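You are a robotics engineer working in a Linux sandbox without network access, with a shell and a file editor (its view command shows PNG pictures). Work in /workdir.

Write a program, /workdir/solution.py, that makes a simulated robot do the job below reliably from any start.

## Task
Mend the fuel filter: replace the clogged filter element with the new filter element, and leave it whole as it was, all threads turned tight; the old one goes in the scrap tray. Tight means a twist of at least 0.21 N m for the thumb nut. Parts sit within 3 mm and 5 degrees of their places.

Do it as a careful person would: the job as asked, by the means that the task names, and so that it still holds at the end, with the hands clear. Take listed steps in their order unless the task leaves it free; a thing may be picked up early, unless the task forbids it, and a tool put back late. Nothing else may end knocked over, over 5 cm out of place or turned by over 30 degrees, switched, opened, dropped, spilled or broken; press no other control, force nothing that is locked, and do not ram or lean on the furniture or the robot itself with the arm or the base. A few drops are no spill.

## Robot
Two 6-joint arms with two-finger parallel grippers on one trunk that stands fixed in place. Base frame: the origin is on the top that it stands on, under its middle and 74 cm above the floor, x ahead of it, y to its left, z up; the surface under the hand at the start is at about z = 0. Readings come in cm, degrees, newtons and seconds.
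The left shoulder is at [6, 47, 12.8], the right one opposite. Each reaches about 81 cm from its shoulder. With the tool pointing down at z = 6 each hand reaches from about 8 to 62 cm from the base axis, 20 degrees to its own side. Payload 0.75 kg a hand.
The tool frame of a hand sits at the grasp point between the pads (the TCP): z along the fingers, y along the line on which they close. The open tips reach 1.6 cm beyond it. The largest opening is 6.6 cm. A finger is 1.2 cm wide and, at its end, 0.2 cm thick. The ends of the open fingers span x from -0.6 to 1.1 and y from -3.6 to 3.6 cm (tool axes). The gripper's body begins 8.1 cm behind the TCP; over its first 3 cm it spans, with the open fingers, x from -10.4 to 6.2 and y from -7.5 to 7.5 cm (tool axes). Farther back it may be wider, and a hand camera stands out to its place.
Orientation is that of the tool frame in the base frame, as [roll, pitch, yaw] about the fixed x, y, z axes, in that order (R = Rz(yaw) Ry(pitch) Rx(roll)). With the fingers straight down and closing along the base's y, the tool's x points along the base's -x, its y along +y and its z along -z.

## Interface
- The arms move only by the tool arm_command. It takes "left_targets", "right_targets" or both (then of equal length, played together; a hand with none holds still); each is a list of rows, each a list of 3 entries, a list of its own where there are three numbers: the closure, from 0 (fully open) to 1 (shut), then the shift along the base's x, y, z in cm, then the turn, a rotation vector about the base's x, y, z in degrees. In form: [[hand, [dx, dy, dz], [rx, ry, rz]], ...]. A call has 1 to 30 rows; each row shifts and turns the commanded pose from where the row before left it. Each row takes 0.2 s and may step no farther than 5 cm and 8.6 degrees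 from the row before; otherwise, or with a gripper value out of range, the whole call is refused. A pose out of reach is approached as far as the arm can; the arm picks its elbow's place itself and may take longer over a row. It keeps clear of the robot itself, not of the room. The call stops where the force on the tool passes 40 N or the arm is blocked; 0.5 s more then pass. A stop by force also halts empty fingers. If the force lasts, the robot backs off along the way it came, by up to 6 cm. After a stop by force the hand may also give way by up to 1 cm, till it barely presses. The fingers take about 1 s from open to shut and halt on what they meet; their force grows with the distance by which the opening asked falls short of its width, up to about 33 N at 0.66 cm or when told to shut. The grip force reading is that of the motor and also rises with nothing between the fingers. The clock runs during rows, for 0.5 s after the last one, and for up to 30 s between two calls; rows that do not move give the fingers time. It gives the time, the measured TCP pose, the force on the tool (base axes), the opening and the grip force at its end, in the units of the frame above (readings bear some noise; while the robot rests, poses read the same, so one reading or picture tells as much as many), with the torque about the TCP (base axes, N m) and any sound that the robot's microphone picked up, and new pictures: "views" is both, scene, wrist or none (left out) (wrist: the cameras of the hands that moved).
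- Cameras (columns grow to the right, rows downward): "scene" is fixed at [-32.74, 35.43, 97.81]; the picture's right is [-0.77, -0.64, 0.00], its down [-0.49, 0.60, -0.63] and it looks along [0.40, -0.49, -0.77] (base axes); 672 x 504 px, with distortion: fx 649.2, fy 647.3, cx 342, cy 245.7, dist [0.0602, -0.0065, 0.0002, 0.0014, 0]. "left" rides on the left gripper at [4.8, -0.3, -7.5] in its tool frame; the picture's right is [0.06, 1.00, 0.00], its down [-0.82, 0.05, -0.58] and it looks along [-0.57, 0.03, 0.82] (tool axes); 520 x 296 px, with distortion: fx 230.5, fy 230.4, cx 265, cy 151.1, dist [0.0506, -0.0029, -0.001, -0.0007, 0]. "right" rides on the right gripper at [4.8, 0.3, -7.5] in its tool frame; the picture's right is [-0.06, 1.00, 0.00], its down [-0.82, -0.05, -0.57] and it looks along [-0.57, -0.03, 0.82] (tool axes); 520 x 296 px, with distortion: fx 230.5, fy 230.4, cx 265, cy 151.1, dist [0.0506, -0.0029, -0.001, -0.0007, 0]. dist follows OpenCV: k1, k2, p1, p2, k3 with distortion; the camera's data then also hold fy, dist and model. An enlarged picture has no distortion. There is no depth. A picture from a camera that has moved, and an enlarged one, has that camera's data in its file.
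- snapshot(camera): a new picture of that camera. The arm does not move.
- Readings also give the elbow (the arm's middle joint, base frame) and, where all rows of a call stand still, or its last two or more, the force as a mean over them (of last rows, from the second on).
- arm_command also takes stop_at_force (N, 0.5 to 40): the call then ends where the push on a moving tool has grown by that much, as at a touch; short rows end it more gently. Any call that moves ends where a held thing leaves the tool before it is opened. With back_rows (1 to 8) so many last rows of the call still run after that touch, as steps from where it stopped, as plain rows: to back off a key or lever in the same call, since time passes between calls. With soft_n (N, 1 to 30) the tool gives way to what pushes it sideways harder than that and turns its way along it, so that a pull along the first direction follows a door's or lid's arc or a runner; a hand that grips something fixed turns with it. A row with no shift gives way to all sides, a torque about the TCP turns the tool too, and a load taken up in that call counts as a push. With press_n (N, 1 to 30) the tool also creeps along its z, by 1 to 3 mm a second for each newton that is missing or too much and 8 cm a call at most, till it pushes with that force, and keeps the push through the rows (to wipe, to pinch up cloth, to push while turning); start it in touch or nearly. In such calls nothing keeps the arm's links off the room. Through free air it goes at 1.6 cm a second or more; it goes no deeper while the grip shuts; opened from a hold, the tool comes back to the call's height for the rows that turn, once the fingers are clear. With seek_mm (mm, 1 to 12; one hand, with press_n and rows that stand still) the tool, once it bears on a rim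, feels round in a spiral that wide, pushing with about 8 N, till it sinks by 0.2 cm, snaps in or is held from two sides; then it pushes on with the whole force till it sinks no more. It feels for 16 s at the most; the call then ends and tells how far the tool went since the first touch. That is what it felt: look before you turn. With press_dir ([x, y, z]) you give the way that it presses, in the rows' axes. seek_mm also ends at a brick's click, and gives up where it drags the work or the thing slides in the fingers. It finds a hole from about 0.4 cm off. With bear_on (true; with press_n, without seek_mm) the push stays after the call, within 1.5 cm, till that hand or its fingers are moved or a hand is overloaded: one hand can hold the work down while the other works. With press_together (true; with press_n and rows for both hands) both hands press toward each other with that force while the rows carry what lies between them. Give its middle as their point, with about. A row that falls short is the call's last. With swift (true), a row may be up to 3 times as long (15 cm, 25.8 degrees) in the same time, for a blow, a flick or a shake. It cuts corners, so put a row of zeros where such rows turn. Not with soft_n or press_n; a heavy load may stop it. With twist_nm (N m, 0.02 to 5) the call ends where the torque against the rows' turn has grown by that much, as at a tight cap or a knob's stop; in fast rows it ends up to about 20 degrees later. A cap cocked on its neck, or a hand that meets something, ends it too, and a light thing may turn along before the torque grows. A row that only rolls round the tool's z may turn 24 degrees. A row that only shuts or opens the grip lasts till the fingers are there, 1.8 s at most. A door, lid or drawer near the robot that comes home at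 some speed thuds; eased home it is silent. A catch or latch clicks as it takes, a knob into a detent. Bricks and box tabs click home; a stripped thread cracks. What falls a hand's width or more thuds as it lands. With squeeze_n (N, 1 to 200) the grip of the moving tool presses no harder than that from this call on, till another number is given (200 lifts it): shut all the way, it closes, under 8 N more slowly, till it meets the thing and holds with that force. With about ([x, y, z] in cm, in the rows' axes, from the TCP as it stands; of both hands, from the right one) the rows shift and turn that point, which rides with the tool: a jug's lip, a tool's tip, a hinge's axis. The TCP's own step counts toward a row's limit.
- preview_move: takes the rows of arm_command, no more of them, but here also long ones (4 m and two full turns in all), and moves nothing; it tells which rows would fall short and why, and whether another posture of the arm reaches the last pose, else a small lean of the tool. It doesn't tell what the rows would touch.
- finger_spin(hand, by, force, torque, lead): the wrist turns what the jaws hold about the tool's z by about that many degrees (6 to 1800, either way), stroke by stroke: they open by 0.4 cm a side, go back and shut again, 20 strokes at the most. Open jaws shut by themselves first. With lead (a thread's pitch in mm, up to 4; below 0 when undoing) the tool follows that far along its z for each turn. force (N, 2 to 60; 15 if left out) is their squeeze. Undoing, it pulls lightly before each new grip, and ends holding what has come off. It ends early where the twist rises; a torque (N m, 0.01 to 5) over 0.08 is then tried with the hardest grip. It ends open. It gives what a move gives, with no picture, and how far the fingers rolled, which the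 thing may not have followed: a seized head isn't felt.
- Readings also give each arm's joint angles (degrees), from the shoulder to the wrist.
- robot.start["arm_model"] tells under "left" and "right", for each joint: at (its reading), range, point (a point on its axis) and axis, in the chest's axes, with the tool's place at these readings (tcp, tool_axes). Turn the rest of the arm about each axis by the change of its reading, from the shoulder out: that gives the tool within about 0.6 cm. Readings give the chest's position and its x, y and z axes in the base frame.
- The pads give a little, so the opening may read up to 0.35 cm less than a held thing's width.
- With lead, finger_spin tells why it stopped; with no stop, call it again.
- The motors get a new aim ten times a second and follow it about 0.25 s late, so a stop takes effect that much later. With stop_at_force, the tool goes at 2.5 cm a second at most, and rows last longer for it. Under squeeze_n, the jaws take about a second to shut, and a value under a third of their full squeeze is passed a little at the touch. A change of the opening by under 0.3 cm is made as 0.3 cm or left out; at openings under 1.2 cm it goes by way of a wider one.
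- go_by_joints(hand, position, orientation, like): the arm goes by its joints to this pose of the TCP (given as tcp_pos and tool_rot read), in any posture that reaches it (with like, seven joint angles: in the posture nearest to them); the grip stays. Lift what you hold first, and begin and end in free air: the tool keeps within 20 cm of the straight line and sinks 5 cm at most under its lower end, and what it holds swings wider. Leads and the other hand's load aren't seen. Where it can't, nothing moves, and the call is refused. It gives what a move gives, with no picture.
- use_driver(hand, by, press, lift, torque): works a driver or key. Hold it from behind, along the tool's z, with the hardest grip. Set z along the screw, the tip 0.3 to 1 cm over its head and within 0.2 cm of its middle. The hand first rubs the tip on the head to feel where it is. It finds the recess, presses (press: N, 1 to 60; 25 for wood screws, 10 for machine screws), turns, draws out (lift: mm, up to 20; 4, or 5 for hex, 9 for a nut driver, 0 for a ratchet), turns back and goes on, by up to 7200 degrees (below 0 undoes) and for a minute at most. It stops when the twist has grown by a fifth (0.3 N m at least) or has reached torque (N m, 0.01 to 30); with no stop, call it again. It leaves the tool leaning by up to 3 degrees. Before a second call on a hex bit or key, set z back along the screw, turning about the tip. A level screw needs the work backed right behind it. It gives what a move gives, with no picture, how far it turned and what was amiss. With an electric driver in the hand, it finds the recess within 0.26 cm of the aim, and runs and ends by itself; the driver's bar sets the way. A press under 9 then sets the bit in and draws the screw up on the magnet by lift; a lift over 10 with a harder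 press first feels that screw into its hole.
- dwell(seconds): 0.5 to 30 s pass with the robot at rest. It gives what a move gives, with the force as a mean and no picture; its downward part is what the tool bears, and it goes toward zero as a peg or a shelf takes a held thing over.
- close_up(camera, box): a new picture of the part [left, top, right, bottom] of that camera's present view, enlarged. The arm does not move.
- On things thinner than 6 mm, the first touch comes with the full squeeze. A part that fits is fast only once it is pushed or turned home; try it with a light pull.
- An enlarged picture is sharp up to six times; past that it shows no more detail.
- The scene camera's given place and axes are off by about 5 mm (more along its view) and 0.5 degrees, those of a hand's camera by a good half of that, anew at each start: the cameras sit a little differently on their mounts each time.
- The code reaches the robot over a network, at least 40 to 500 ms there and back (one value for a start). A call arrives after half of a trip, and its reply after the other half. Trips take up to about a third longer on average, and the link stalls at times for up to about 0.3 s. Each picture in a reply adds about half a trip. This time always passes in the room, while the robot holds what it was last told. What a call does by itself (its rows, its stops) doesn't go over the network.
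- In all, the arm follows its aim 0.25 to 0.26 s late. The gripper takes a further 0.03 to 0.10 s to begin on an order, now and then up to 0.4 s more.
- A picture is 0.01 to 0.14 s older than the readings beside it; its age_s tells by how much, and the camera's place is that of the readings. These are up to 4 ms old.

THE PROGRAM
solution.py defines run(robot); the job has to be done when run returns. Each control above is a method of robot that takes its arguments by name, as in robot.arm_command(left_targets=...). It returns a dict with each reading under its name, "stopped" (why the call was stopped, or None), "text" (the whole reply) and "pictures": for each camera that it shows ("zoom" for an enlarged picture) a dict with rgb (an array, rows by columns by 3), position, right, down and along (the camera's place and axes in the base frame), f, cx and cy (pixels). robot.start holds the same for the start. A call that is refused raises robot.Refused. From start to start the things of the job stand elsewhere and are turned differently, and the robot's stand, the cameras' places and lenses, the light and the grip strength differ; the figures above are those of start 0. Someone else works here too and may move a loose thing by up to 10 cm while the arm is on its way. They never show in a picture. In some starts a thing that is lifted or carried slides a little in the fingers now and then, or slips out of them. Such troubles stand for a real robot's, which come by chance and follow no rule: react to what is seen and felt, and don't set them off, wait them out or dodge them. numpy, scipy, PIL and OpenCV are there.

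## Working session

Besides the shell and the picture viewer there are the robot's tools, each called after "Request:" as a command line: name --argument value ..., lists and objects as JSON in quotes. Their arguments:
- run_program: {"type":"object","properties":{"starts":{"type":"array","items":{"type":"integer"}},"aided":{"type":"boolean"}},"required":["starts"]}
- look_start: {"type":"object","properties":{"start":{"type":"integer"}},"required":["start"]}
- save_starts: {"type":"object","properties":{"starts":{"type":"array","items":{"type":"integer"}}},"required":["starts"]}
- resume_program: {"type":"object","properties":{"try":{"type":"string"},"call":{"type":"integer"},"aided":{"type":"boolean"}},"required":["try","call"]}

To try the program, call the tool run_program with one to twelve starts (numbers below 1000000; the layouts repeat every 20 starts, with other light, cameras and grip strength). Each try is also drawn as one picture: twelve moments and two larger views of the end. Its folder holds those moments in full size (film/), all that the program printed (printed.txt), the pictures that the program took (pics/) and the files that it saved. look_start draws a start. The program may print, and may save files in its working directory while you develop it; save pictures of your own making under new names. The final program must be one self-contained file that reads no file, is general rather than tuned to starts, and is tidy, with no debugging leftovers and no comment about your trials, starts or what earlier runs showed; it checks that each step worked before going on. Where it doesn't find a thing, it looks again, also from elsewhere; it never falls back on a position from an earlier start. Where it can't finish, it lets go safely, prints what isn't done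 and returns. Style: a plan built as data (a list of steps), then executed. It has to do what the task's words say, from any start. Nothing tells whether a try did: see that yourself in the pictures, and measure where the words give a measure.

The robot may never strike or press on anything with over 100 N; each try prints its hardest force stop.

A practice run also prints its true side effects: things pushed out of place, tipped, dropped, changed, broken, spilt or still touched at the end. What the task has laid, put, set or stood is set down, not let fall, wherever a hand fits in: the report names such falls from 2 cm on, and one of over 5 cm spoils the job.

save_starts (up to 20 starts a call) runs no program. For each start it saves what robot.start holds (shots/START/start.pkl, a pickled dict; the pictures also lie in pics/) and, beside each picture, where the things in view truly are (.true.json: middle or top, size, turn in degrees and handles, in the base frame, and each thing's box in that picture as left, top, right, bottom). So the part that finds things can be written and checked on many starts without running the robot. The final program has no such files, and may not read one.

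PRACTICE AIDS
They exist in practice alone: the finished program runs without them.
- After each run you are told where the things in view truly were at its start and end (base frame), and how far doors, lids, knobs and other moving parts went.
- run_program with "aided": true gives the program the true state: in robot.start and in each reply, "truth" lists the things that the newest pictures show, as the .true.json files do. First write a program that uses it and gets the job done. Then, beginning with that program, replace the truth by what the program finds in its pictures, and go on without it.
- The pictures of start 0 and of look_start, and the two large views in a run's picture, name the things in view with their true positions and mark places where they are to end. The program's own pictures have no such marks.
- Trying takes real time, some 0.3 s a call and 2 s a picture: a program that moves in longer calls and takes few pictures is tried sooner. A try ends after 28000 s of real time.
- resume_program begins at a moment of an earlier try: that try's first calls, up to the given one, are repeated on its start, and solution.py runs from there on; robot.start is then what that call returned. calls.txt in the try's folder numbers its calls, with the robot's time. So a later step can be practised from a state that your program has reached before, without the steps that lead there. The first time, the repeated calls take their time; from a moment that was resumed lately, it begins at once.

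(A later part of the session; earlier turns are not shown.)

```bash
        self.hands = [Hand(link, side, self.bench) for side in ("left", "right")]
        self.main, self.thread = None, None

    def use(self, hand):
        """Get the other hand out of this one's way, and have this one measured."""
        for other in self.hands:
            if other is not hand:
                other.park()
        if hand.filter is None and self.bench.filter is not None:
            hand.calibrate()
        return hand

    def nearest(self, point):
        """The hand that holds something; else the nearer one, or a measured one if that is near enough."""
        return min(self.hands, key=lambda hand: (hand.part is None, norm(point[:2] - hand.arm.shoulder[:2]) +
                                                 20 * (hand.filter is None)))

    # ---- finding

    def outlooks(self, near=None):
        """Pictures of the table from ever more places."""
        if near is not None:
            hand = self.use(self.nearest(near[:3, 3]))
            hand.travel(hand.vantage((*near[:2, 3], 0), 10, 22))
            yield hand.look()
        for hand in self.hands:
            hand.park()
        yield self.scene.look()
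        for radius, angles in ((24, (80, 50, 110, 20, -20)), (42, (10, 45, 80))):
            for hand in self.hands:
                for angle in angles:
                    way = heading(-angle * np.sign(hand.arm.shoulder[1]))
                    hand.travel(hand_pose(hand.arm.shoulder * (1, 1, 0) + radius * way + 31 * UP, bearing(way)))
                    yield hand.look()
                hand.park()

    def find_filter(self):
        self.bench.filter = None
        for view in self.outlooks():
            found = matches(view, FILTER_PIECES, TURNED[::2])
            if found and found[0].score > 0.45:
                self.bench.filter = found[0].pose
                self.main = self.use(self.nearest(self.bench.filter[:3, 3]))
                self.thread = Thread(self.main, self.bench.parts["nut"])
                if view.pose is self.scene.stand:
                    seen, true = (apply(pose, (0, 0, 7)) - view.eye for pose in (found[0].pose, self.bench.filter))
                    self.scene.stand = shift(*view.eye) @ swing(seen, true) @ shift(*-view.eye) @ view.pose
                    view.pose = self.scene.stand
                    self.bench.table.add(view)
                return
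        raise Trouble("the filter was not found")

    def map_table(self):
        hand, middle = self.main, self.bench.filter[:3, 3]
        for back, roll in ((6, 90), (6, -90), (24, 0)):
            hand.travel(hand.vantage(middle, back, 27, roll))
            self.bench.table.add(hand.look())

    def find_tray(self, near=None):
        for view in self.outlooks(near):
            found = matches(view, TRAY_PIECES, TURNED)
            if found and found[0].score > 0.55:
                self.bench.tray = found[0].pose
                return
        raise Trouble("the scrap tray was not found")

    def clues(self, part):
        """The points at which a lost part may be, the likeliest first."""
        perch = apply(self.bench.filter, (0, 0, part.seat + part.shape.height / 2))
        if part.pose is not None and self.bench.on_filter(part.pose):
            yield perch
        postures = [pose for lean in part.leans for pose in part.postures(lean, 45)]
        for view in self.outlooks(part.pose):
            found = matches(view, part.pieces, postures, self.bench.pieces())
            ranks = [match.score - 0.04 * np.clip(-self.bench.table.room(match.pose[:3, 3]), 0, 5) for match in found]
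            yield from [part.middle(found[k].pose) for k in np.argsort(ranks)[::-1][:2] if ranks[k] > 0.4]
        yield perch

    def find(self, key):
        """Look for a part until a hand has seen it from close by."""
        part, tried = self.bench.parts[key], []
        for near in self.clues(part):
            if all(norm(near - other) > 2.5 for other in tried):
                tried.append(near)
                if self.use(self.nearest(near)).inspect(part, near):
                    if key == "nut" and apart(part.pose, self.bench.filter) < 1.2:
                        part.state = ON_FILTER
                    return
        raise Trouble(f"the {part.name} was not found")

    # ---- moving parts

    def next_move(self, part, goals, suits):
        """The hand, grip and place of the first move on the easiest way that brings a part to one of the goals.

        The last move is made with a hand and a grip that suit. Before that, the part may be set down and taken anew.
        """
        holds = [(hand, grip) for hand in self.hands for grip in part.grips]

        def efforts(place):
            stances = [hand.stance(part, place, grip.hold) for hand, grip in holds]
            return [stance.effort + (hand.filter is None) / 2 if stance else np.inf
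                    for stance, (hand, _) in zip(stances, holds)]

        if part.state == IN_HAND:
            holds = [(hand, hand.grip) for hand in self.hands if hand.part is part] + holds
            table = [[0] + [np.inf] * (len(holds) - 1)]
        else:
            table = [efforts(part.pose if part.state == LOOSE else self.bench.filter @ shift(z=part.seat))]
        table += [np.where([suits(*hold) for hold in holds], efforts(goal), np.inf) for goal in goals]
        places = [None] + goals
        if np.min(np.add(table[0], table[1:])) > 14:
            postures = [pose for lean in (0, 90) for pose in part.postures(lean, 45)]
            stops = [spot @ posture for spot in self.bench.free_spots(5, 9) for posture in postures]
            table, places = table + [efforts(stop) for stop in stops], places + stops
        pairs = np.array(table)[:, None] + np.array(table)
        totals, nexts, _ = dijkstra(pairs.min(2) + 8, indices=range(1, len(goals) + 1), min_only=True,
                                    return_predecessors=True)
        if np.isinf(totals[0]):
            raise Trouble(f"no hand can move the {part.name}")
        return *holds[pairs[0, nexts[0]].argmin()], places[nexts[0]]

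    def fetch(self, key, goals, suits=lambda hand, grip: True):
        """Get a part into a hand so that it can be put at one of the goals(). Returns that hand and that goal."""
        part = self.bench.parts[key]
        for _ in range(MOST_MOVES):
            if part.state == LOST:
                self.find(key)
            if key == "nut" and part.state == ON_FILTER:
                self.use(self.main)
                self.thread.undo()
            places = goals()
            hand, grip, place = self.next_move(part, places, suits)
            measured = hand.filter is not None
            self.use(hand)
            if not measured:
                continue
            if part.state != IN_HAND:
                hand.take(part, grip)
            if any(place is goal for goal in places):
                return hand, place
            hand.set_down(place)
            if not hand.inspect(part, part.middle(part.pose)):
                part.state = LOST
        raise Trouble(f"the {part.name} could not be brought into the right grip")

    # ---- the steps

    def unscrew(self):
        if self.bench.parts["nut"].state == ON_FILTER:
            self.thread.undo()

    def set_aside(self, key):
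        part, main = self.bench.parts[key], self.main

        def handy_spot():
            for spot in self.bench.free_spots():
                if 20 < norm(spot[:2, 3] - main.arm.shoulder[:2]) < 50:
                    if main.stance(part, spot, part.upright.hold, range(-45, 46, 15)):
                        return [spot]
            raise Trouble(f"there is no room for the {part.name}")

        hand, spot = self.fetch(key, handy_spot)
        hand.set_down(spot)

    def scrap(self, key):
        part = self.bench.parts[key]

        def tray_spots():
            spots = [self.bench.tray @ shift(x, 0, TRAY_FLOOR) for x in (0, 1.5, -1.5)]
            return spots + [spots[0] @ pose for pose in part.postures(90, 180)]

        self.fetch(key, tray_spots)
        self.find_tray(self.bench.tray)
        hand, spot = self.fetch(key, tray_spots)
        hand.set_down(spot)
        self.find_tray(self.bench.tray)
        if not hand.measure(part, 2.0) or not self.bench.in_tray(part.middle(part.pose), 2.0):
            part.state = LOST
            raise Trouble(f"the {part.name} is not in the tray")

    def mount(self, key):
        part = self.bench.parts[key]
        hand, _ = self.fetch(key, lambda: [self.bench.filter @ shift(z=part.seat)],
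                             lambda hand, grip: 0 <= grip.tilt <= 30)
        entry = STUD_TOP + 0.8 - part.seat
        hand.insert(hand.offer(hand.filter @ shift(z=part.seat), entry), entry, 0.55)
        hand.let_go(ON_FILTER)
        if not hand.seated(part):
            part.state = LOST
            raise Trouble(f"the {part.name} does not sit as it should")

    def start_nut(self):
        self.fetch("nut", lambda: [self.bench.filter @ shift(z=STUD_TOP)],
                   lambda hand, grip: hand is self.main and grip.tilt == 0)
        self.thread.start()

    def tighten(self):
        nut = self.bench.parts["nut"]
        if nut.state != ON_FILTER:
            self.start_nut()
        if apart(self.main.arm.pose(), self.main.filter) > 1:
            self.main.approach(nut, nut.upright, rolls=[0])
        self.thread.do_up()
        self.main.arm.grip(OPEN_WIDTH)
        if not self.main.seated(nut):
            raise Trouble("the thumb nut is not down on the cover")

    def empty_hands(self):
        for key, part in self.bench.parts.items():
            if part.state == IN_HAND:
                self.set_aside(key)

    def withdraw(self):
        for hand in self.hands:
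            if not hand.part:
                hand.arm.grip(OPEN_WIDTH)
                hand.park()


Step = namedtuple("Step", "title action parts", defaults=[()])

PLAN = [
    Step("find and measure the filter", Job.find_filter),
    Step("look for free room on the table", Job.map_table),
    Step("find the scrap tray", Job.find_tray),
    Step("find the new element", Job.find, ["new"]),
    Step("unscrew the thumb nut", Job.unscrew),
    Step("set the thumb nut aside", Job.set_aside, ["nut"]),
    Step("set the cover aside", Job.set_aside, ["cover"]),
    Step("put the clogged element in the scrap tray", Job.scrap, ["old"]),
    Step("put the new element in", Job.mount, ["new"]),
    Step("put the cover on", Job.mount, ["cover"]),
    Step("start the thumb nut on its thread", Job.start_nut),
    Step("turn the thumb nut tight", Job.tighten),
]
ENDING = [
    Step("set down what the hands hold", Job.empty_hands),
    Step("take the hands away", Job.withdraw),
]
ATTEMPTS = 6


def carry_out(job, step):
    for _ in range(ATTEMPTS):
        try:
            step.action(job, *step.parts)
            return True
        except Trouble as trouble:
            print(f"{step.title}: {trouble}")
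    return False


def run(robot):
    job, left = Job(robot), list(PLAN)
    while left and carry_out(job, left[0]):
        left.pop(0)
    left += [step for step in ENDING if not carry_out(job, step)]
    if left:
        print("Not done:", "; ".join(step.title for step in left))
    else:
        print("Done: the filter is whole and tight with the new element, and the old one is in the scrap tray.")
E
sed -i 's/for bend, pose in zip(bends, way) \]/for bend, pose in zip(bends, way)]/' src/60_hand.py
python3 dev/t2.py
```

```text
(no output)
```

View /workdir/pics/m.png

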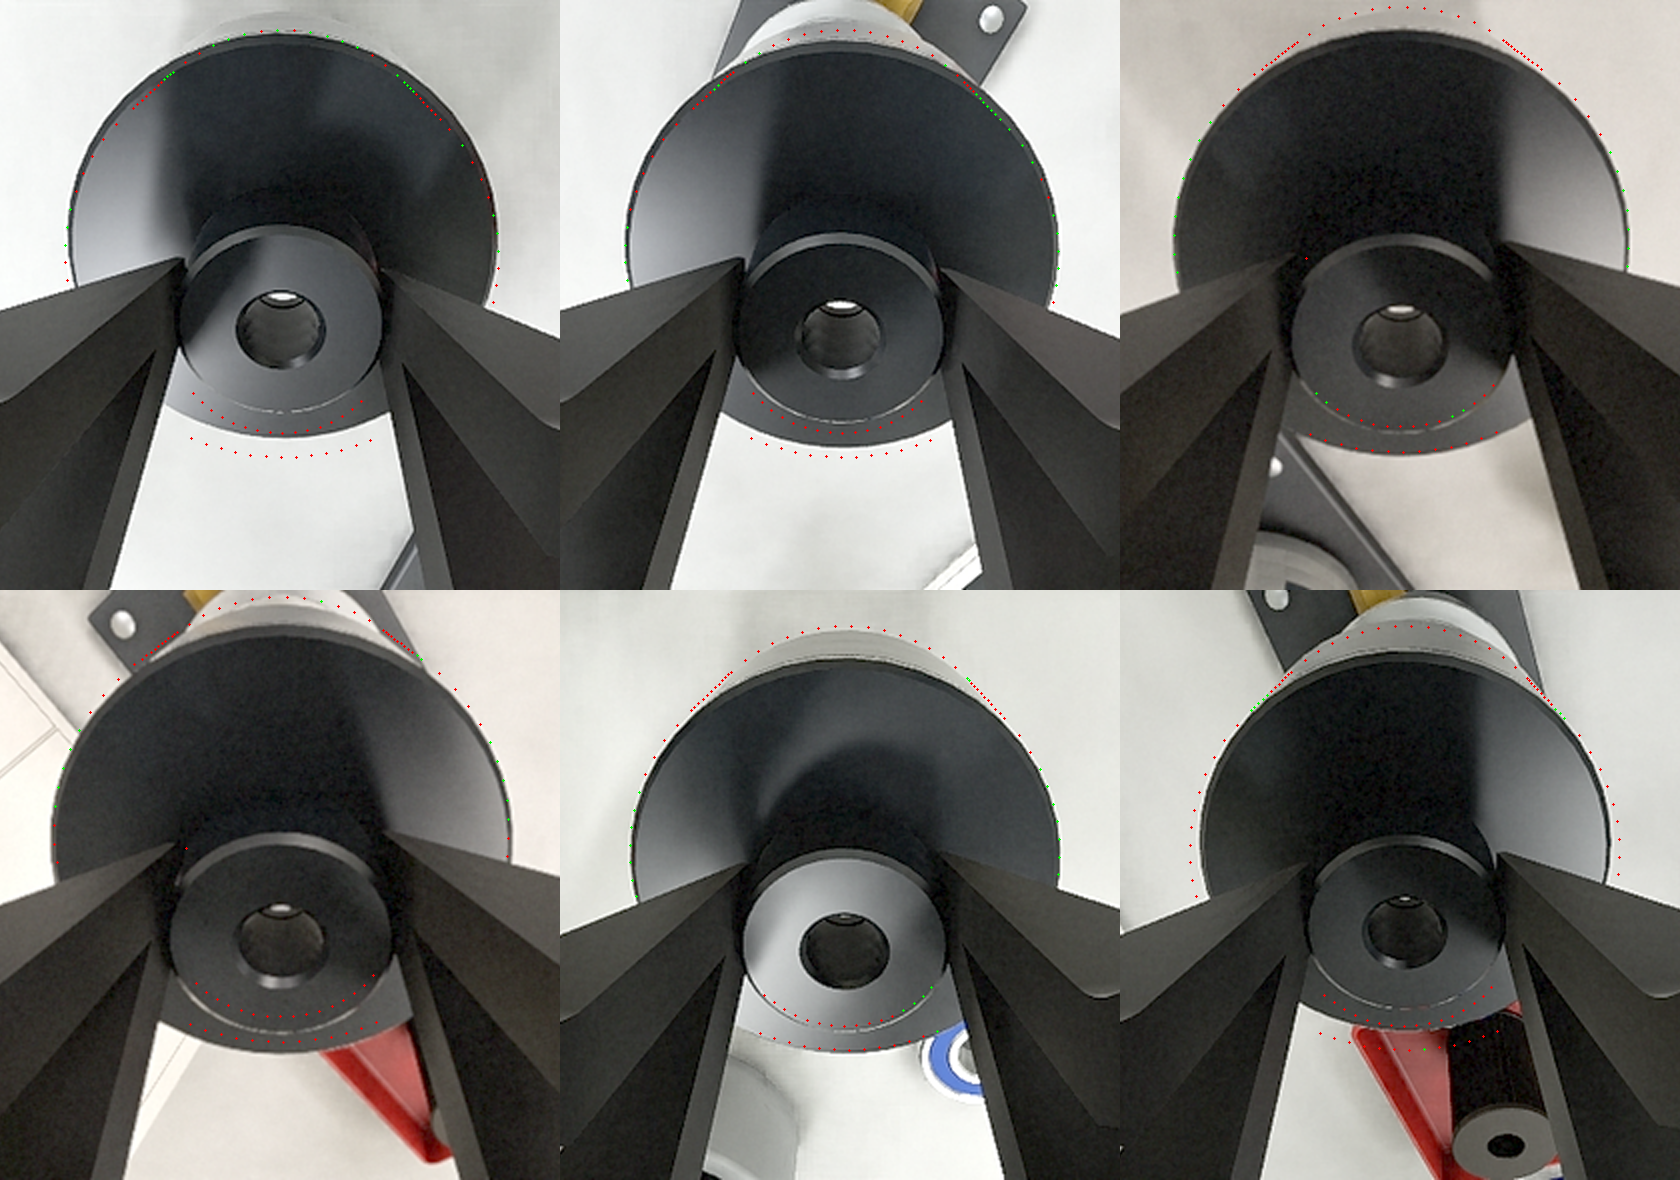

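```bash
cd /workdir; ls; wc -l src/*.py dev/*.py; cat build.sh
```

```text
__pycache__
build.sh
dev
mont.py
pics
runs
shots
solution.py
src
start0
   118 src/10_head.py
   154 src/20_shapes.py
   149 src/30_vision.py
   148 src/35_finding.py
   185 src/40_arm.py
   102 src/45_eyes.py
   154 src/50_bench.py
   336 src/60_hand.py
    91 src/65_nut.py
   274 src/70_job.py
    51 dev/cal.py
   100 dev/dbg.py
    11 dev/err.py
    19 dev/exp1.py
    15 dev/exp10.py
    15 dev/exp11.py
    22 dev/exp2.py
    12 dev/exp3.py
    18 dev/exp4.py
    24 dev/exp5.py
    24 dev/exp6.py
     9 dev/exp7.py
    18 dev/exp8.py
     9 dev/exp9.py
    80 dev/geo.py
    11 dev/geo2.py
    19 dev/lay.py
     5 dev/lib.py
    44 dev/lib0.py
    12 dev/maps.py
    74 dev/mock.py
    12 dev/plot.py
    11 dev/pole.py
    15 dev/refit.py
    23 dev/res9.py
    15 dev/stopat.py
     2 dev/sub.py
     9 dev/t1.py
     7 dev/t2.py
    15 dev/tbare.py
    10 dev/tcls.py
    22 dev/tfind.py
    82 dev/trk.py
  2526 total
cd /workdir; cat src/*.py dev/dbg.py "$@" > solution.py; python3 -m py_compile solution.py
```

```bash
cd /workdir; cat src/00* src/10* src/20* 2>/dev/null | head -520
```

```text
"""Replace the element of a fuel filter: nut off, cover off, elements swapped, cover on, nut tight.

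Lengths are in cm and angles in degrees. Poses are 4 x 4 matrices in the base frame.
"""
from collections import namedtuple

import cv2
import numpy as np
from numpy.linalg import inv, norm
from scipy.ndimage import maximum_filter1d
from scipy.optimize import least_squares
from scipy.sparse.csgraph import dijkstra
from scipy.spatial.transform import Rotation


class Trouble(Exception):
    """A step did not work out, but may be tried again."""


# ---------------------------------------------------------------- geometry

UP = np.array([0.0, 0.0, 1.0])


def unit(v):
    return v / (norm(v, axis=-1, keepdims=True) + 1e-12)


def frame(rotation=None, place=(0, 0, 0)):
    pose = np.eye(4)
    pose[:3, 3] = place
    if rotation is not None:
        pose[:3, :3] = rotation
    return pose


def shift(x=0.0, y=0.0, z=0.0):
    return frame(place=(x, y, z))


def turn(x=0.0, y=0.0, z=0.0):
    return frame(cv2.Rodrigues(np.radians(np.array([x, y, z], float)))[0])


def from_vector(v):
    """The pose with this shift and rotation vector."""
    return shift(*v[:3]) @ turn(*v[3:])


def to_vector(pose):
    return np.r_[pose[:3, 3], Rotation.from_matrix(pose[:3, :3]).as_rotvec(degrees=True)]


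def change(a, b):
    """The shift and the turn, both in base axes, that lead from pose a to pose b."""
    return to_vector(frame(b[:3, :3] @ a[:3, :3].T, b[:3, 3] - a[:3, 3]))


def changed(pose, v):
    return frame(turn(*v[3:])[:3, :3] @ pose[:3, :3], pose[:3, 3] + v[:3])


def apply(pose, points):
    return np.asarray(points, float) @ pose[:3, :3].T + pose[:3, 3]


def axes_frame(axes, place):
    u, _, vt = np.linalg.svd(np.array(axes, float).T)
    return frame(u @ vt, place)


def bearing(v):
    return np.degrees(np.arctan2(v[1], v[0]))


def heading(angle):
    return np.array([np.cos(np.radians(angle)), np.sin(np.radians(angle)), 0.0])


def wrap(angle):
    return (angle + 180) % 360 - 180


def lean(pose):
    """The angle between the pose's z and the upright."""
    return np.degrees(np.arccos(np.clip(pose[2, 2], -1, 1)))


def swing(a, b):
    """The least rotation that takes direction a to direction b."""
    return frame(Rotation.align_vectors([b], [a])[0].as_matrix())


def straight(corners, pace):
    """Poses along straight lines through the corners, the first left out, at most pace cm or 7 degrees apart."""
    poses = []
    for a, b in zip(corners, corners[1:]):
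        step = change(a, b)
        count = int(max(norm(step[:3]) / pace, norm(step[3:]) / 7)) + 1
        poses += [changed(a, step * (k + 1) / count) for k in range(count)]
    return poses


def apart(a, b):
    """The level distance between two poses."""
    return norm(a[:2, 3] - b[:2, 3])


def yaw_of(pose):
    """The bearing square to the pose's y: for a hand, the way that its camera looks."""
    return bearing(pose[:2, 1]) - 90


def hand_pose(place, yaw, tilt=0.0):
    """Fingers down, the camera looking toward yaw, the tips raised that way by tilt."""
    return shift(*place) @ turn(z=yaw) @ turn(y=180 - tilt)


# ---------------------------------------------------------------- shapes

# What an edge looks like, going from inside a shape to outside it.
DARK, BRASS, BRIGHT, EITHER = range(4)
# An edge point is a row: place (3), tangent (3), outward direction (3), tone.


class Lathe:
    """A turned shape. Its profile runs from the top's middle outward and down.

    Each corner is (radius, height, tone of the outline from there on, tone of the ring there).
    """

    def __init__(self, *corners):
        self.corners = np.array([corner[:2] for corner in corners], float)
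        self.outlines = [corner[2] for corner in corners]
        self.rings = [corner[3] if len(corner) > 3 else None for corner in corners]
        self.sides = np.diff(self.corners, axis=0)
        self.normals = unit(np.c_[-self.sides[:, 1], self.sides[:, 0]])
        self.radius, self.height = self.corners.max(0)

    @staticmethod
    def spun(profile, angles):
        """(radial, axial) pairs as vectors at these angles round the axis."""
        profile = np.broadcast_to(profile, (len(angles), 2))
        return np.c_[profile[:, 0] * np.cos(angles), profile[:, 0] * np.sin(angles), profile[:, 1]]

    def edges(self, eye):
        rows = []
        for k in range(1, len(self.sides)):
            count = max(20, int(38 * np.sqrt(self.corners[k, 0])))
            angles = (np.arange(count) + 0.5) * 2 * np.pi / count
            points = self.spun(self.corners[k], angles)
            before, after = (((eye - points) * self.spun(n, angles)).sum(1) > 0 for n in self.normals[k - 1:k + 1])
            if self.rings[k] is not None:
                tone, shown = self.rings[k], before | after
                outward = -unit(np.where(after[:, None], self.sides[k], self.sides[k - 1]))
            elif self.outlines[k] is not None and self.normals[k - 1] @ self.sides[k] < 0:
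                tone, shown, outward = self.outlines[k], before != after, self.normals[k - 1] + self.normals[k]
            else:
                continue
            tangents = self.spun((1, 0), angles + np.pi / 2)
            rows.append(np.c_[points, tangents, self.spun(outward, angles), np.full(count, tone)][shown])
        for corner, side, normal, tone in zip(self.corners, self.sides, self.normals, self.outlines):
            if tone is None or normal[0] < 0.3 or norm(side) < 0.25:
                continue
            graze = (corner[0] - normal[1] * (eye[2] - corner[1]) / normal[0]) / (norm(eye[:2]) + 1e-6)
            if abs(graze) < 0.97:
                count = max(1, int(norm(side) / 0.35))
                along = corner + np.outer((np.arange(count) + 0.5) / count, side)
                for sign in (1, -1):
                    angles = np.full(count, np.arctan2(eye[1], eye[0]) + sign * np.arccos(graze))
                    rows.append(np.c_[self.spun(along, angles), self.spun(unit(side), angles),
                                      self.spun(normal, angles), np.full(count, tone)])
        return np.vstack(rows)

    def hides(self, eye, points):
        length = norm(eye - points, axis=1)
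        (x, y, z), (dx, dy, dz) = points.T, unit(eye - points).T
        hidden = np.zeros(len(points), bool)
        for (r0, z0), (r1, z1) in zip(self.corners[:-1], self.corners[1:]):
            if z0 == z1:
                t = (z0 - z) / (dz + 1e-12)
                radius = np.hypot(x + t * dx, y + t * dy)
                hidden |= (t > 0.06) & (t < length) & (radius >= min(r0, r1)) & (radius <= max(r0, r1))
                continue
            slope = (r1 - r0) / (z1 - z0)
            radius = r0 + slope * (z - z0)
            a = dx * dx + dy * dy - (slope * dz) ** 2 + 1e-12
            b = x * dx + y * dy - radius * slope * dz
            square = b * b - a * (x * x + y * y - radius * radius)
            for sign in (1, -1):
                t = (-b + sign * np.sqrt(np.maximum(square, 0))) / a
                within = (z + t * dz >= min(z0, z1)) & (z + t * dz <= max(z0, z1))
                hidden |= (square > 1e-6) & (t > 0.06) & (t < length) & within
        return hidden


class Flat:
    """A shape given by fixed edges, which hides nothing."""

    def __init__(self, edges):
        self.rows = np.vstack(edges)

    def edges(self, eye):
        return self.rows

    def hides(self, eye, points):
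        return np.zeros(len(points), bool)


def straight_edge(a, b, outward, tone, count):
    a, b = np.array(a, float), np.array(b, float)
    points = a + np.outer(np.linspace(0.08, 0.92, count), b - a)
    return np.c_[points, np.tile(np.r_[unit(b - a), outward, tone], (count, 1))]


class Plate(Flat):
    """The filter's black foot with its four bright bolts."""

    HALF = np.array([6.53, 5.03])

    def __init__(self):
        angles = np.arange(12) * np.pi / 6
        outward, tangents = Lathe.spun((1, 0), angles), Lathe.spun((1, 0), angles + np.pi / 2)
        super().__init__([np.c_[(5.45 * a, 3.95 * b, 0.82) + 0.447 * outward, tangents, outward, np.full(12, BRIGHT)]
                          for a in (1, -1) for b in (1, -1)])

    def edges(self, eye):
        rows = [self.rows]
        for outward in np.array([[1, 0], [0, 1], [-1, 0], [0, -1]]):
            middle, half = outward * self.HALF, outward[::-1] * self.HALF
            z = 0.0 if (eye[:2] - middle) @ outward > 0 else 0.62
            rows.append(straight_edge([*(middle - half), z], [*(middle + half), z], [*outward, 0], DARK, 20))
        return np.vstack(rows)


def finger_edges(width):
    """The outline of both fingertips in the tool frame, as the hand's camera sees it."""
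    lines = [((0.6, 0.0, 1.577), (-0.205, 0.0, 1.568), (0, -1, 1)),
             ((-0.205, 0.0, 1.568), (-1.147, 0.265, -0.944), (-1, -1, 0)),
             ((0.808, 0.018, 1.576), (1.219, 0.916, -0.443), (1, 0, 1))]
    gap = np.array([0, width / 2, 0])
    return Flat([straight_edge((a + gap) * side, (b + gap) * side, outward * side, DARK, 14)
                 for a, b, outward in lines for side in np.array([[1, 1, 1], [1, -1, 1]])])


def element(sides):
    return Lathe((0.9, 0, None), (0.9, 8.2, None, BRIGHT), (2.62, 8.2, DARK), (2.7, 8.12, DARK), (2.7, 7.9, DARK),
                 (2.6, 7.9, sides), (2.6, 0.3, None), (2.7, 0.3, DARK), (2.7, 0, DARK),
                 (0.9, 0, None, BRIGHT), (0.9, 0.1, None))


NUT = Lathe((0.425, 0, None), (0.425, 1.8, None, BRASS), (1.526, 1.8, BRASS), (1.606, 1.72, BRASS),
            (1.606, 0.58, BRASS), (0.9, 0.58, BRASS), (0.9, 0, BRASS), (0.425, 0, None))
COVER = Lathe((0.6, 3.6, None), (0.6, 5.8, None), (1.5, 5.8, DARK), (1.6, 5.7, DARK), (1.6, 4.02, None),
              (3.55, 4.02, DARK), (3.7, 3.87, DARK), (3.7, 0, DARK), (3.4, 0, None), (3.4, 3.6, None),
              (0.6, 3.6, None))
NEW_ELEMENT, OLD_ELEMENT = element(BRASS), element(DARK)
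BOWL = Lathe((0, 13.9, None), (0.4, 13.9, None), (0.4, 12.2, None), (0.52, 12.2, None), (0.52, 1.8, None),
             (3.05, 1.8, None), (3.05, 7.45, None, BRIGHT), (3.25, 7.45, None), (3.25, 6.7, None),
             (3.83, 6.7, EITHER), (3.83, 1.1, None, DARK), (3.84, 0.65, None), (0, 0.65, None))
PLATE = Plate()

# One finger's bulk in the tool frame, y counted from its pad.
FINGER = np.array([(x * half, y, z) for half, thick, z in ((0.7, 0.25, 1.7), (1.4, 1.2, -1.0), (1.9, 3.2, -4.0))
                   for x in (1, -1) for y in (-0.05, thick)])
# The bulk behind the fingers: the rail with the camera on its near side, the bracket on its far side, the wrist.
PALM = np.array([(x, y, -7.0) for x in (-2.5, 0, 2.5, 6.5) for y in np.linspace(-7.5, 7.5, 7)] +
                [(x, y, z) for x in (-10.4, -7.8, -5.2) for y in (-3, 0, 3) for z in (-8.1, -11)] +
                [(x, y, z) for x in (-4, 4) for y in (-4, 0, 4) for z in (-11, -15, -19, -23)])
HAND = np.vstack([PALM] + [(FINGER + (0, 3.3, 0)) * (1, side, 1) for side in (1, -1)])
```

```bash
cd /workdir; cat src/30* src/35*
```

```text
# ---------------------------------------------------------------- seeing

def given_pose(picture):
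    return axes_frame([picture["right"], picture["down"], picture["along"]], picture["position"])


class View:
    """A picture, and the pose of the camera that took it."""

    def __init__(self, picture, pose):
        self.rgb, self.pose = picture["rgb"], pose
        self.size = np.array(self.rgb.shape[1::-1])
        self.focal = picture["f"]
        self.matrix = np.array([[picture["f"], 0, picture["cx"]],
                                [0, picture.get("fy", picture["f"]), picture["cy"]], [0, 0, 1]])
        self.distortion = np.array(picture.get("dist", np.zeros(5)), float)
        self.colour = cv2.GaussianBlur(self.rgb.astype(np.float32), (0, 0), 0.8)
        self.tones = np.dstack([self.colour.mean(2), self.colour[..., 0] - self.colour[..., 2]])
        self.blind = np.zeros(self.rgb.shape[:2], np.uint8)

    @property
    def eye(self):
        return self.pose[:3, 3]

    def depth(self, points):
        return (np.asarray(points) - self.eye) @ self.pose[:3, 2]

    def pixels(self, points):
        local = (np.asarray(points) - self.eye) @ self.pose[:3, :3]
        x, y = (local[..., k] / np.maximum(local[..., 2], 0.5) for k in (0, 1))
        k1, k2, p1, p2, _ = self.distortion
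        r2 = np.minimum(x * x + y * y, 4.0)
        gain = 1 + k1 * r2 + k2 * r2 * r2
        bent = np.stack([x * gain + 2 * p1 * x * y + p2 * (r2 + 2 * x * x),
                         y * gain + p1 * (r2 + 2 * y * y) + 2 * p2 * x * y], -1)
        return bent * self.matrix.diagonal()[:2] + self.matrix[:2, 2]

    def sample(self, image, pixels):
        pixels = np.asarray(pixels, np.float32)
        grid = pixels if pixels.ndim == 3 else pixels[None]
        values = cv2.remap(image, grid[..., 0], grid[..., 1], cv2.INTER_LINEAR, borderMode=cv2.BORDER_REPLICATE)
        return values if pixels.ndim == 3 else values[0]

    def shows(self, pixels):
        inside = ((pixels > 3) & (pixels < self.size - 4)).all(-1)
        return inside & (self.sample(self.blind, pixels) == 0)

    def paint(self, image, points, value):
        """Fill the hull of these points in an image of the view."""
        hull = cv2.convexHull(np.clip(self.pixels(points), -1e4, 1e4).round().astype(np.int32))
        cv2.fillConvexPoly(image, hull, value)

    def blank(self, points):
        """Disregard what lies behind the hull of these points."""
        self.paint(self.blind, points, 255)


def outline(view, model, pose, others=()):
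    """The edge points of a model (shapes, each at its height) that nothing hides from the camera."""
    eye = apply(inv(pose), view.eye)
    rows = np.vstack([shape.edges(eye - (0, 0, z)) + np.r_[0, 0, z, np.zeros(7)] for shape, z in model])
    for shape, place in [(shape, pose @ shift(z=z)) for shape, z in model] + list(others):
        rows = rows[~shape.hides(apply(inv(place), view.eye), apply(inv(place) @ pose, rows[:, :3]))]
    return rows


def in_picture(view, rows, pose):
    """The pixels of edge points and their outward normals in the picture."""
    pixels, ahead, outside = (view.pixels(apply(pose, rows[:, :3] + 0.01 * step))
                              for step in (0, rows[:, 3:6], rows[:, 6:9]))
    normals = unit(ahead - pixels)[:, ::-1] * (-1, 1)
    return pixels, normals * np.sign(((outside - pixels) * normals).sum(1))[:, None]


def contrast(slopes, tones):
    """How much the changes in brightness and in yellowness speak for an edge of each tone."""
    light, yellow = slopes[..., 0], slopes[..., 1]
    return np.select([tones == DARK, tones == BRIGHT, tones == BRASS], [light, -light, -yellow], abs(light))


def nearest_edges(view, pixels, normals, tones, reach):
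    """For each point, how far along its normal the best edge lies, and how clear that is (0 to 1)."""
    steps = np.arange(-reach - 2, reach + 2.01, 0.5)
    line = pixels[:, None] + steps[None, :, None] * normals[:, None]
    across = (normals[:, ::-1] * (-1, 1))[:, None]
    profile = sum(view.sample(view.tones, line + side * across) for side in (-1.5, 0, 1.5)) / 3
    rise, steps = contrast(profile[:, 4:] - profile[:, :-4], tones[:, None]), steps[3:-3]
    level = np.where(tones[:, None] == BRASS, 30, (profile[:, 5:-1, 0] + profile[:, 1:-5, 0]) / 6 + 8)
    before, middle, after = rise[:, :-2], rise[:, 1:-1], rise[:, 2:]
    clear = np.where((middle >= before) & (middle > after), np.clip(middle / level, 0, 1), 0)
    best = np.arange(len(pixels)), np.argmax(clear * np.exp(-0.5 * (steps / reach) ** 2), 1)
    bend = np.minimum(before[best] - 2 * middle[best] + after[best], -1e-6)
    return steps[best[1]] + 0.25 * np.clip((before[best] - after[best]) / bend, -2, 2), clear[best]


def best_slide(view, rows, pose, span):
    """The slide across the picture, of up to span pixels, that lays an outline best on its edges."""
    stride = max(1.0, span / 22)
    pixels, normals = in_picture(view, rows[::2], pose)
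    smooth = cv2.GaussianBlur(view.tones, (0, 0), max(1.0, stride))
    grid = np.arange(-span, span + 0.01, stride)
    slides = np.stack(np.meshgrid(grid, grid), -1).reshape(-1, 2)
    spots = pixels[None] + slides[:, None]
    slopes = view.sample(smooth, spots + stride * normals) - view.sample(smooth, spots - stride * normals)
    votes = np.clip(contrast(slopes, rows[None, ::2, 9]), -10, 25) * view.shows(spots)
    return slides[np.argmax(votes.sum(1) * (1 - 0.15 * (norm(slides, axis=1) / span) ** 2))]


Fit = namedtuple("Fit", "pose weight support count")


def fit(view, model, pose, freedom, pivot, search=0.0, reach=0.4, others=()):
    """Lay a model's outline on the picture's edges.

    freedom is how far the pose may be off along and about the axes of pivot, a frame given in the pose's own.
    search and reach (cm) bound the first slide of the whole outline and each point's look for its edge.
    support is the share of the points in view that end on an edge.
    """
    start, nothing = pose @ pivot, Fit(pose, np.zeros((6, 6)), 0.0, 0)
    scale = view.focal / max(view.depth(start[:3, 3]), 4.0)
    rows = outline(view, model, pose, others)
    if len(rows) < 12:
        return nothing
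    if search:
        pose = shift(*view.pose[:3, :2] @ best_slide(view, rows, pose, search * scale) / scale) @ pose
    prior = np.diag(1 / np.array(freedom, float) ** 2)
    nudges = [pivot @ from_vector(v) @ inv(pivot) for v in np.eye(6) * 1e-3]
    for span in np.geomspace(max(reach * scale, 2.5), 2.0, 6):
        rows = outline(view, model, pose, others)
        if len(rows) >= 12:
            rows = rows[view.shows(view.pixels(apply(pose, rows[:, :3])))]
        if len(rows) < 12:
            return nothing
        pixels, normals = in_picture(view, rows, pose)
        offsets, clear = nearest_edges(view, pixels, normals, rows[:, 9], span)
        jacobian = np.stack([((view.pixels(apply(pose @ nudge, rows[:, :3])) - pixels) * normals).sum(1) * 1e3
                             for nudge in nudges], 1)
        step, spread = np.zeros(6), max(0.6, span / 4)
        for _ in range(5):
            misses = offsets - jacobian @ step
            weights = np.where(clear > 0.12, clear, 0) / (1 + (misses / spread) ** 2) / (2.5 * spread) ** 2
            weight = jacobian.T @ (weights[:, None] * jacobian)
            step = np.linalg.solve(weight + prior,
                                   jacobian.T @ (weights * offsets) - prior @ to_vector(inv(start) @ pose @ pivot))
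        pose = pose @ pivot @ from_vector(step) @ inv(pivot)
    good = (clear > 0.15) & (abs(misses) < max(1.0, 0.04 * scale))
    return Fit(pose, weight, good.mean(), good.sum())


# ---------------------------------------------------------------- finding things on the table

PLAIN, BLACK, YELLOW, RED, UNSEEN = range(5)
TABLE_LOW, TABLE_HIGH = np.array([-18.0, -72.0]), np.array([66.0, 72.0])


def drum(radius, low, high):
    """Points that enclose a cylinder."""
    angles = np.arange(16) * np.pi / 8
    return np.vstack([Lathe.spun((radius, z), angles) for z in (low, high)])


def block(x, y, low, high):
    return np.array([(a, b, z) for a in (-x, x) for b in (-y, y) for z in (low, high)])


def table_grid(low, high, cell, z=0.0):
    x, y = np.meshgrid(*(np.arange(a, b, cell) for a, b in zip(low, high)), indexing="ij")
    return np.dstack([x, y, np.full_like(x, z)])


def top_view(view, image, grid, unseen):
    """What an image of the view shows at each point of a grid."""
    pixels = view.pixels(grid)
    ahead = view.depth(grid) > 0.55 * norm(grid - view.eye, axis=-1)
    values = cv2.remap(image, *pixels.astype(np.float32).transpose(2, 0, 1), cv2.INTER_NEAREST)
    return np.where(view.shows(pixels) & ahead, values, unseen).astype(np.uint8)


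def balanced(view):
    """The picture's colours as shares of the bare table's."""
    grid = table_grid((0, -45), (40, 45), 1.0)
    seen = top_view(view, np.ones_like(view.blind), grid, 0) > 0
    colours = view.sample(view.colour, view.pixels(grid))[seen] if seen.sum() > 200 else view.colour.reshape(-1, 3)
    light = colours.mean(1)
    return view.colour / np.median(colours[light > 0.6 * np.percentile(light, 90)], axis=0)


def colour_classes(view):
    red, green, blue = balanced(view).transpose(2, 0, 1)
    return np.select([(red > 2 * green) & (red > 0.22), (red + green > 3.1 * blue + 0.08) & (red > 0.9 * green),
                      red + green + blue < 1.25], [RED, YELLOW, BLACK], PLAIN).astype(np.uint8)


def stencil(eye, pieces, pose, level, cell):
    """The colour classes of a thing and of a margin round it, as the eye sees them against a level."""
    outlines = []
    for points, colour in sorted(((apply(pose, points), colour) for points, colour in pieces),
                                 key=lambda piece: (piece[0].mean(0) - eye) @ pose[:3, 2] *
                                 np.sign((eye - pose[:3, 3]) @ pose[:3, 2])):
        cast = eye[:2] + (points[:, :2] - eye[:2]) * ((eye[2] - level) / (eye[2] - points[:, 2]))[:, None]
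        outlines.append(((cast - pose[:2, 3]) / cell, colour))
    half = int(max(abs(points).max() for points, _ in outlines)) + 6
    image = np.full((2 * half + 1,) * 2, UNSEEN, np.uint8)
    for points, colour in outlines:
        cv2.fillConvexPoly(image, cv2.convexHull(((points[:, ::-1] + half) * 16).astype(np.int32)), colour, shift=4)
    distance = cv2.distanceTransform((image == UNSEEN).astype(np.uint8), cv2.DIST_L2, 3)
    return image, (distance > 1) & (distance < 4.5)


Match = namedtuple("Match", "score pose")


def matches(view, pieces, postures, known=(), low=TABLE_LOW, high=TABLE_HIGH):
    """The places where a thing of these coloured pieces may be, best first, with a score up to 1.

    known are the pieces, in the base frame, of other things that must not be taken for it.
    """
    classes, colours, found = colour_classes(view), [colour for _, colour in pieces], []
    for points, colour in known:
        if colour in colours:
            view.paint(classes, points, UNSEEN)
    cell, reach = 0.3, 11
    for posture in postures:
        heights = np.vstack([apply(posture, points) for points, _ in pieces])[:, 2]
        if view.eye[2] < heights.max() + 6:
            continue
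        level = heights.mean()
        tiles = table_grid(low + reach * cell, high + reach * cell, 2 * reach * cell)
        ground = top_view(view, classes, table_grid(low, high + 2 * reach * cell, cell, level), UNSEEN)
        coloured = cv2.dilate(np.uint8(np.isin(ground, colours)), np.ones((2 * reach + 1,) * 2))
        for index in np.argwhere(coloured[reach::2 * reach, reach::2 * reach][:len(tiles), :len(tiles[0])]):
            tile = shift(*tiles[tuple(index)]) @ posture
            image, margin = stencil(view.eye, pieces, tile, level, cell)
            span = (len(image) // 2 + reach) * cell
            grid = table_grid(tile[:2, 3] - span, tile[:2, 3] + span + cell / 2, cell, level)
            seen = top_view(view, classes, grid, UNSEEN)
            tests = [(image == colour, seen == colour) for colour in np.unique(image) if colour != UNSEEN]
            tests.append((margin, ~np.isin(seen, colours)))
            shares = [cv2.matchTemplate(np.float32(np.where(seen == UNSEEN, 0.4, right)),
                                        np.float32(where / where.sum()), cv2.TM_CCORR) for where, right in tests]
            scores = np.prod(np.maximum(shares, 0), axis=0) ** (2 / len(shares))
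            best = np.unravel_index(scores.argmax(), scores.shape)
            found.append(Match(scores[best], shift(*(np.array(best) - reach) * cell) @ tile))
    return distinct(found)


def distinct(found):
    """The best matches that lie apart from each other."""
    kept = []
    for match in sorted(found, key=lambda match: -match.score):
        if match.score > 0.2 and all(norm(match.pose[:2, 3] - other.pose[:2, 3]) > 4 for other in kept):
            kept.append(match)
    return kept


FILTER_PIECES = [(block(6.5, 5, 0, 0.6), BLACK), (drum(3.7, 0.6, 10.8), BLACK),
                 (drum(1.6, 10.8, 13.2), BLACK), (drum(1.6, 13.2, 14.4), YELLOW)]
NEW_PIECES = [(drum(2.7, 0, 0.3), BLACK), (drum(2.65, 0.3, 7.9), YELLOW), (drum(2.7, 7.9, 8.2), BLACK)]
OLD_PIECES = [(drum(2.7, 0, 8.2), BLACK)]
COVER_PIECES = [(drum(3.7, 0, 4), BLACK), (drum(1.6, 4, 5.8), BLACK)]
NUT_PIECES = [(drum(1.6, 0.5, 1.8), YELLOW)]
TRAY_PIECES = [(block(7.5, 6.5, 0, 3.5), RED)]


class Table:
    """Where the pictures have shown bare table."""

    CELL = 0.5

    def __init__(self):
        self.grid = table_grid(TABLE_LOW, TABLE_HIGH, self.CELL)
        self.bare = np.zeros(self.grid.shape[:2], np.uint8)
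        self.rooms = np.zeros(self.bare.shape)

    def add(self, view):
        colour = balanced(view)
        light = colour.mean(2) + 0.01
        relief = cv2.morphologyEx(light, cv2.MORPH_GRADIENT, np.ones((3, 3)))
        even = (light > 0.5) & (np.ptp(colour, axis=2) < 0.13 * light) & (relief < 0.09 * light)
        seen = top_view(view, cv2.erode(np.uint8(even), np.ones((3, 3))), self.grid, 0)
        disc = cv2.getStructuringElement(cv2.MORPH_ELLIPSE, (11, 11))
        self.note(self.bare | cv2.morphologyEx(seen, cv2.MORPH_OPEN, disc))

    def strike_out(self, place):
        self.note(self.bare & (norm(self.grid[..., :2] - place[:2, 3], axis=2) > 4))

    def note(self, bare):
        inside, outside = (cv2.distanceTransform(cells, cv2.DIST_L2, 5) for cells in (bare, 1 - bare))
        self.bare, self.rooms = bare, (inside - outside) * self.CELL

    def room(self, points):
        """How far each point is from the bare table's border; below 0 outside it."""
        index = ((np.asarray(points)[..., :2] - TABLE_LOW) / self.CELL).round().astype(int)
        index = np.clip(index, 0, np.array(self.bare.shape) - 1)
        return self.rooms[index[..., 0], index[..., 1]]
```

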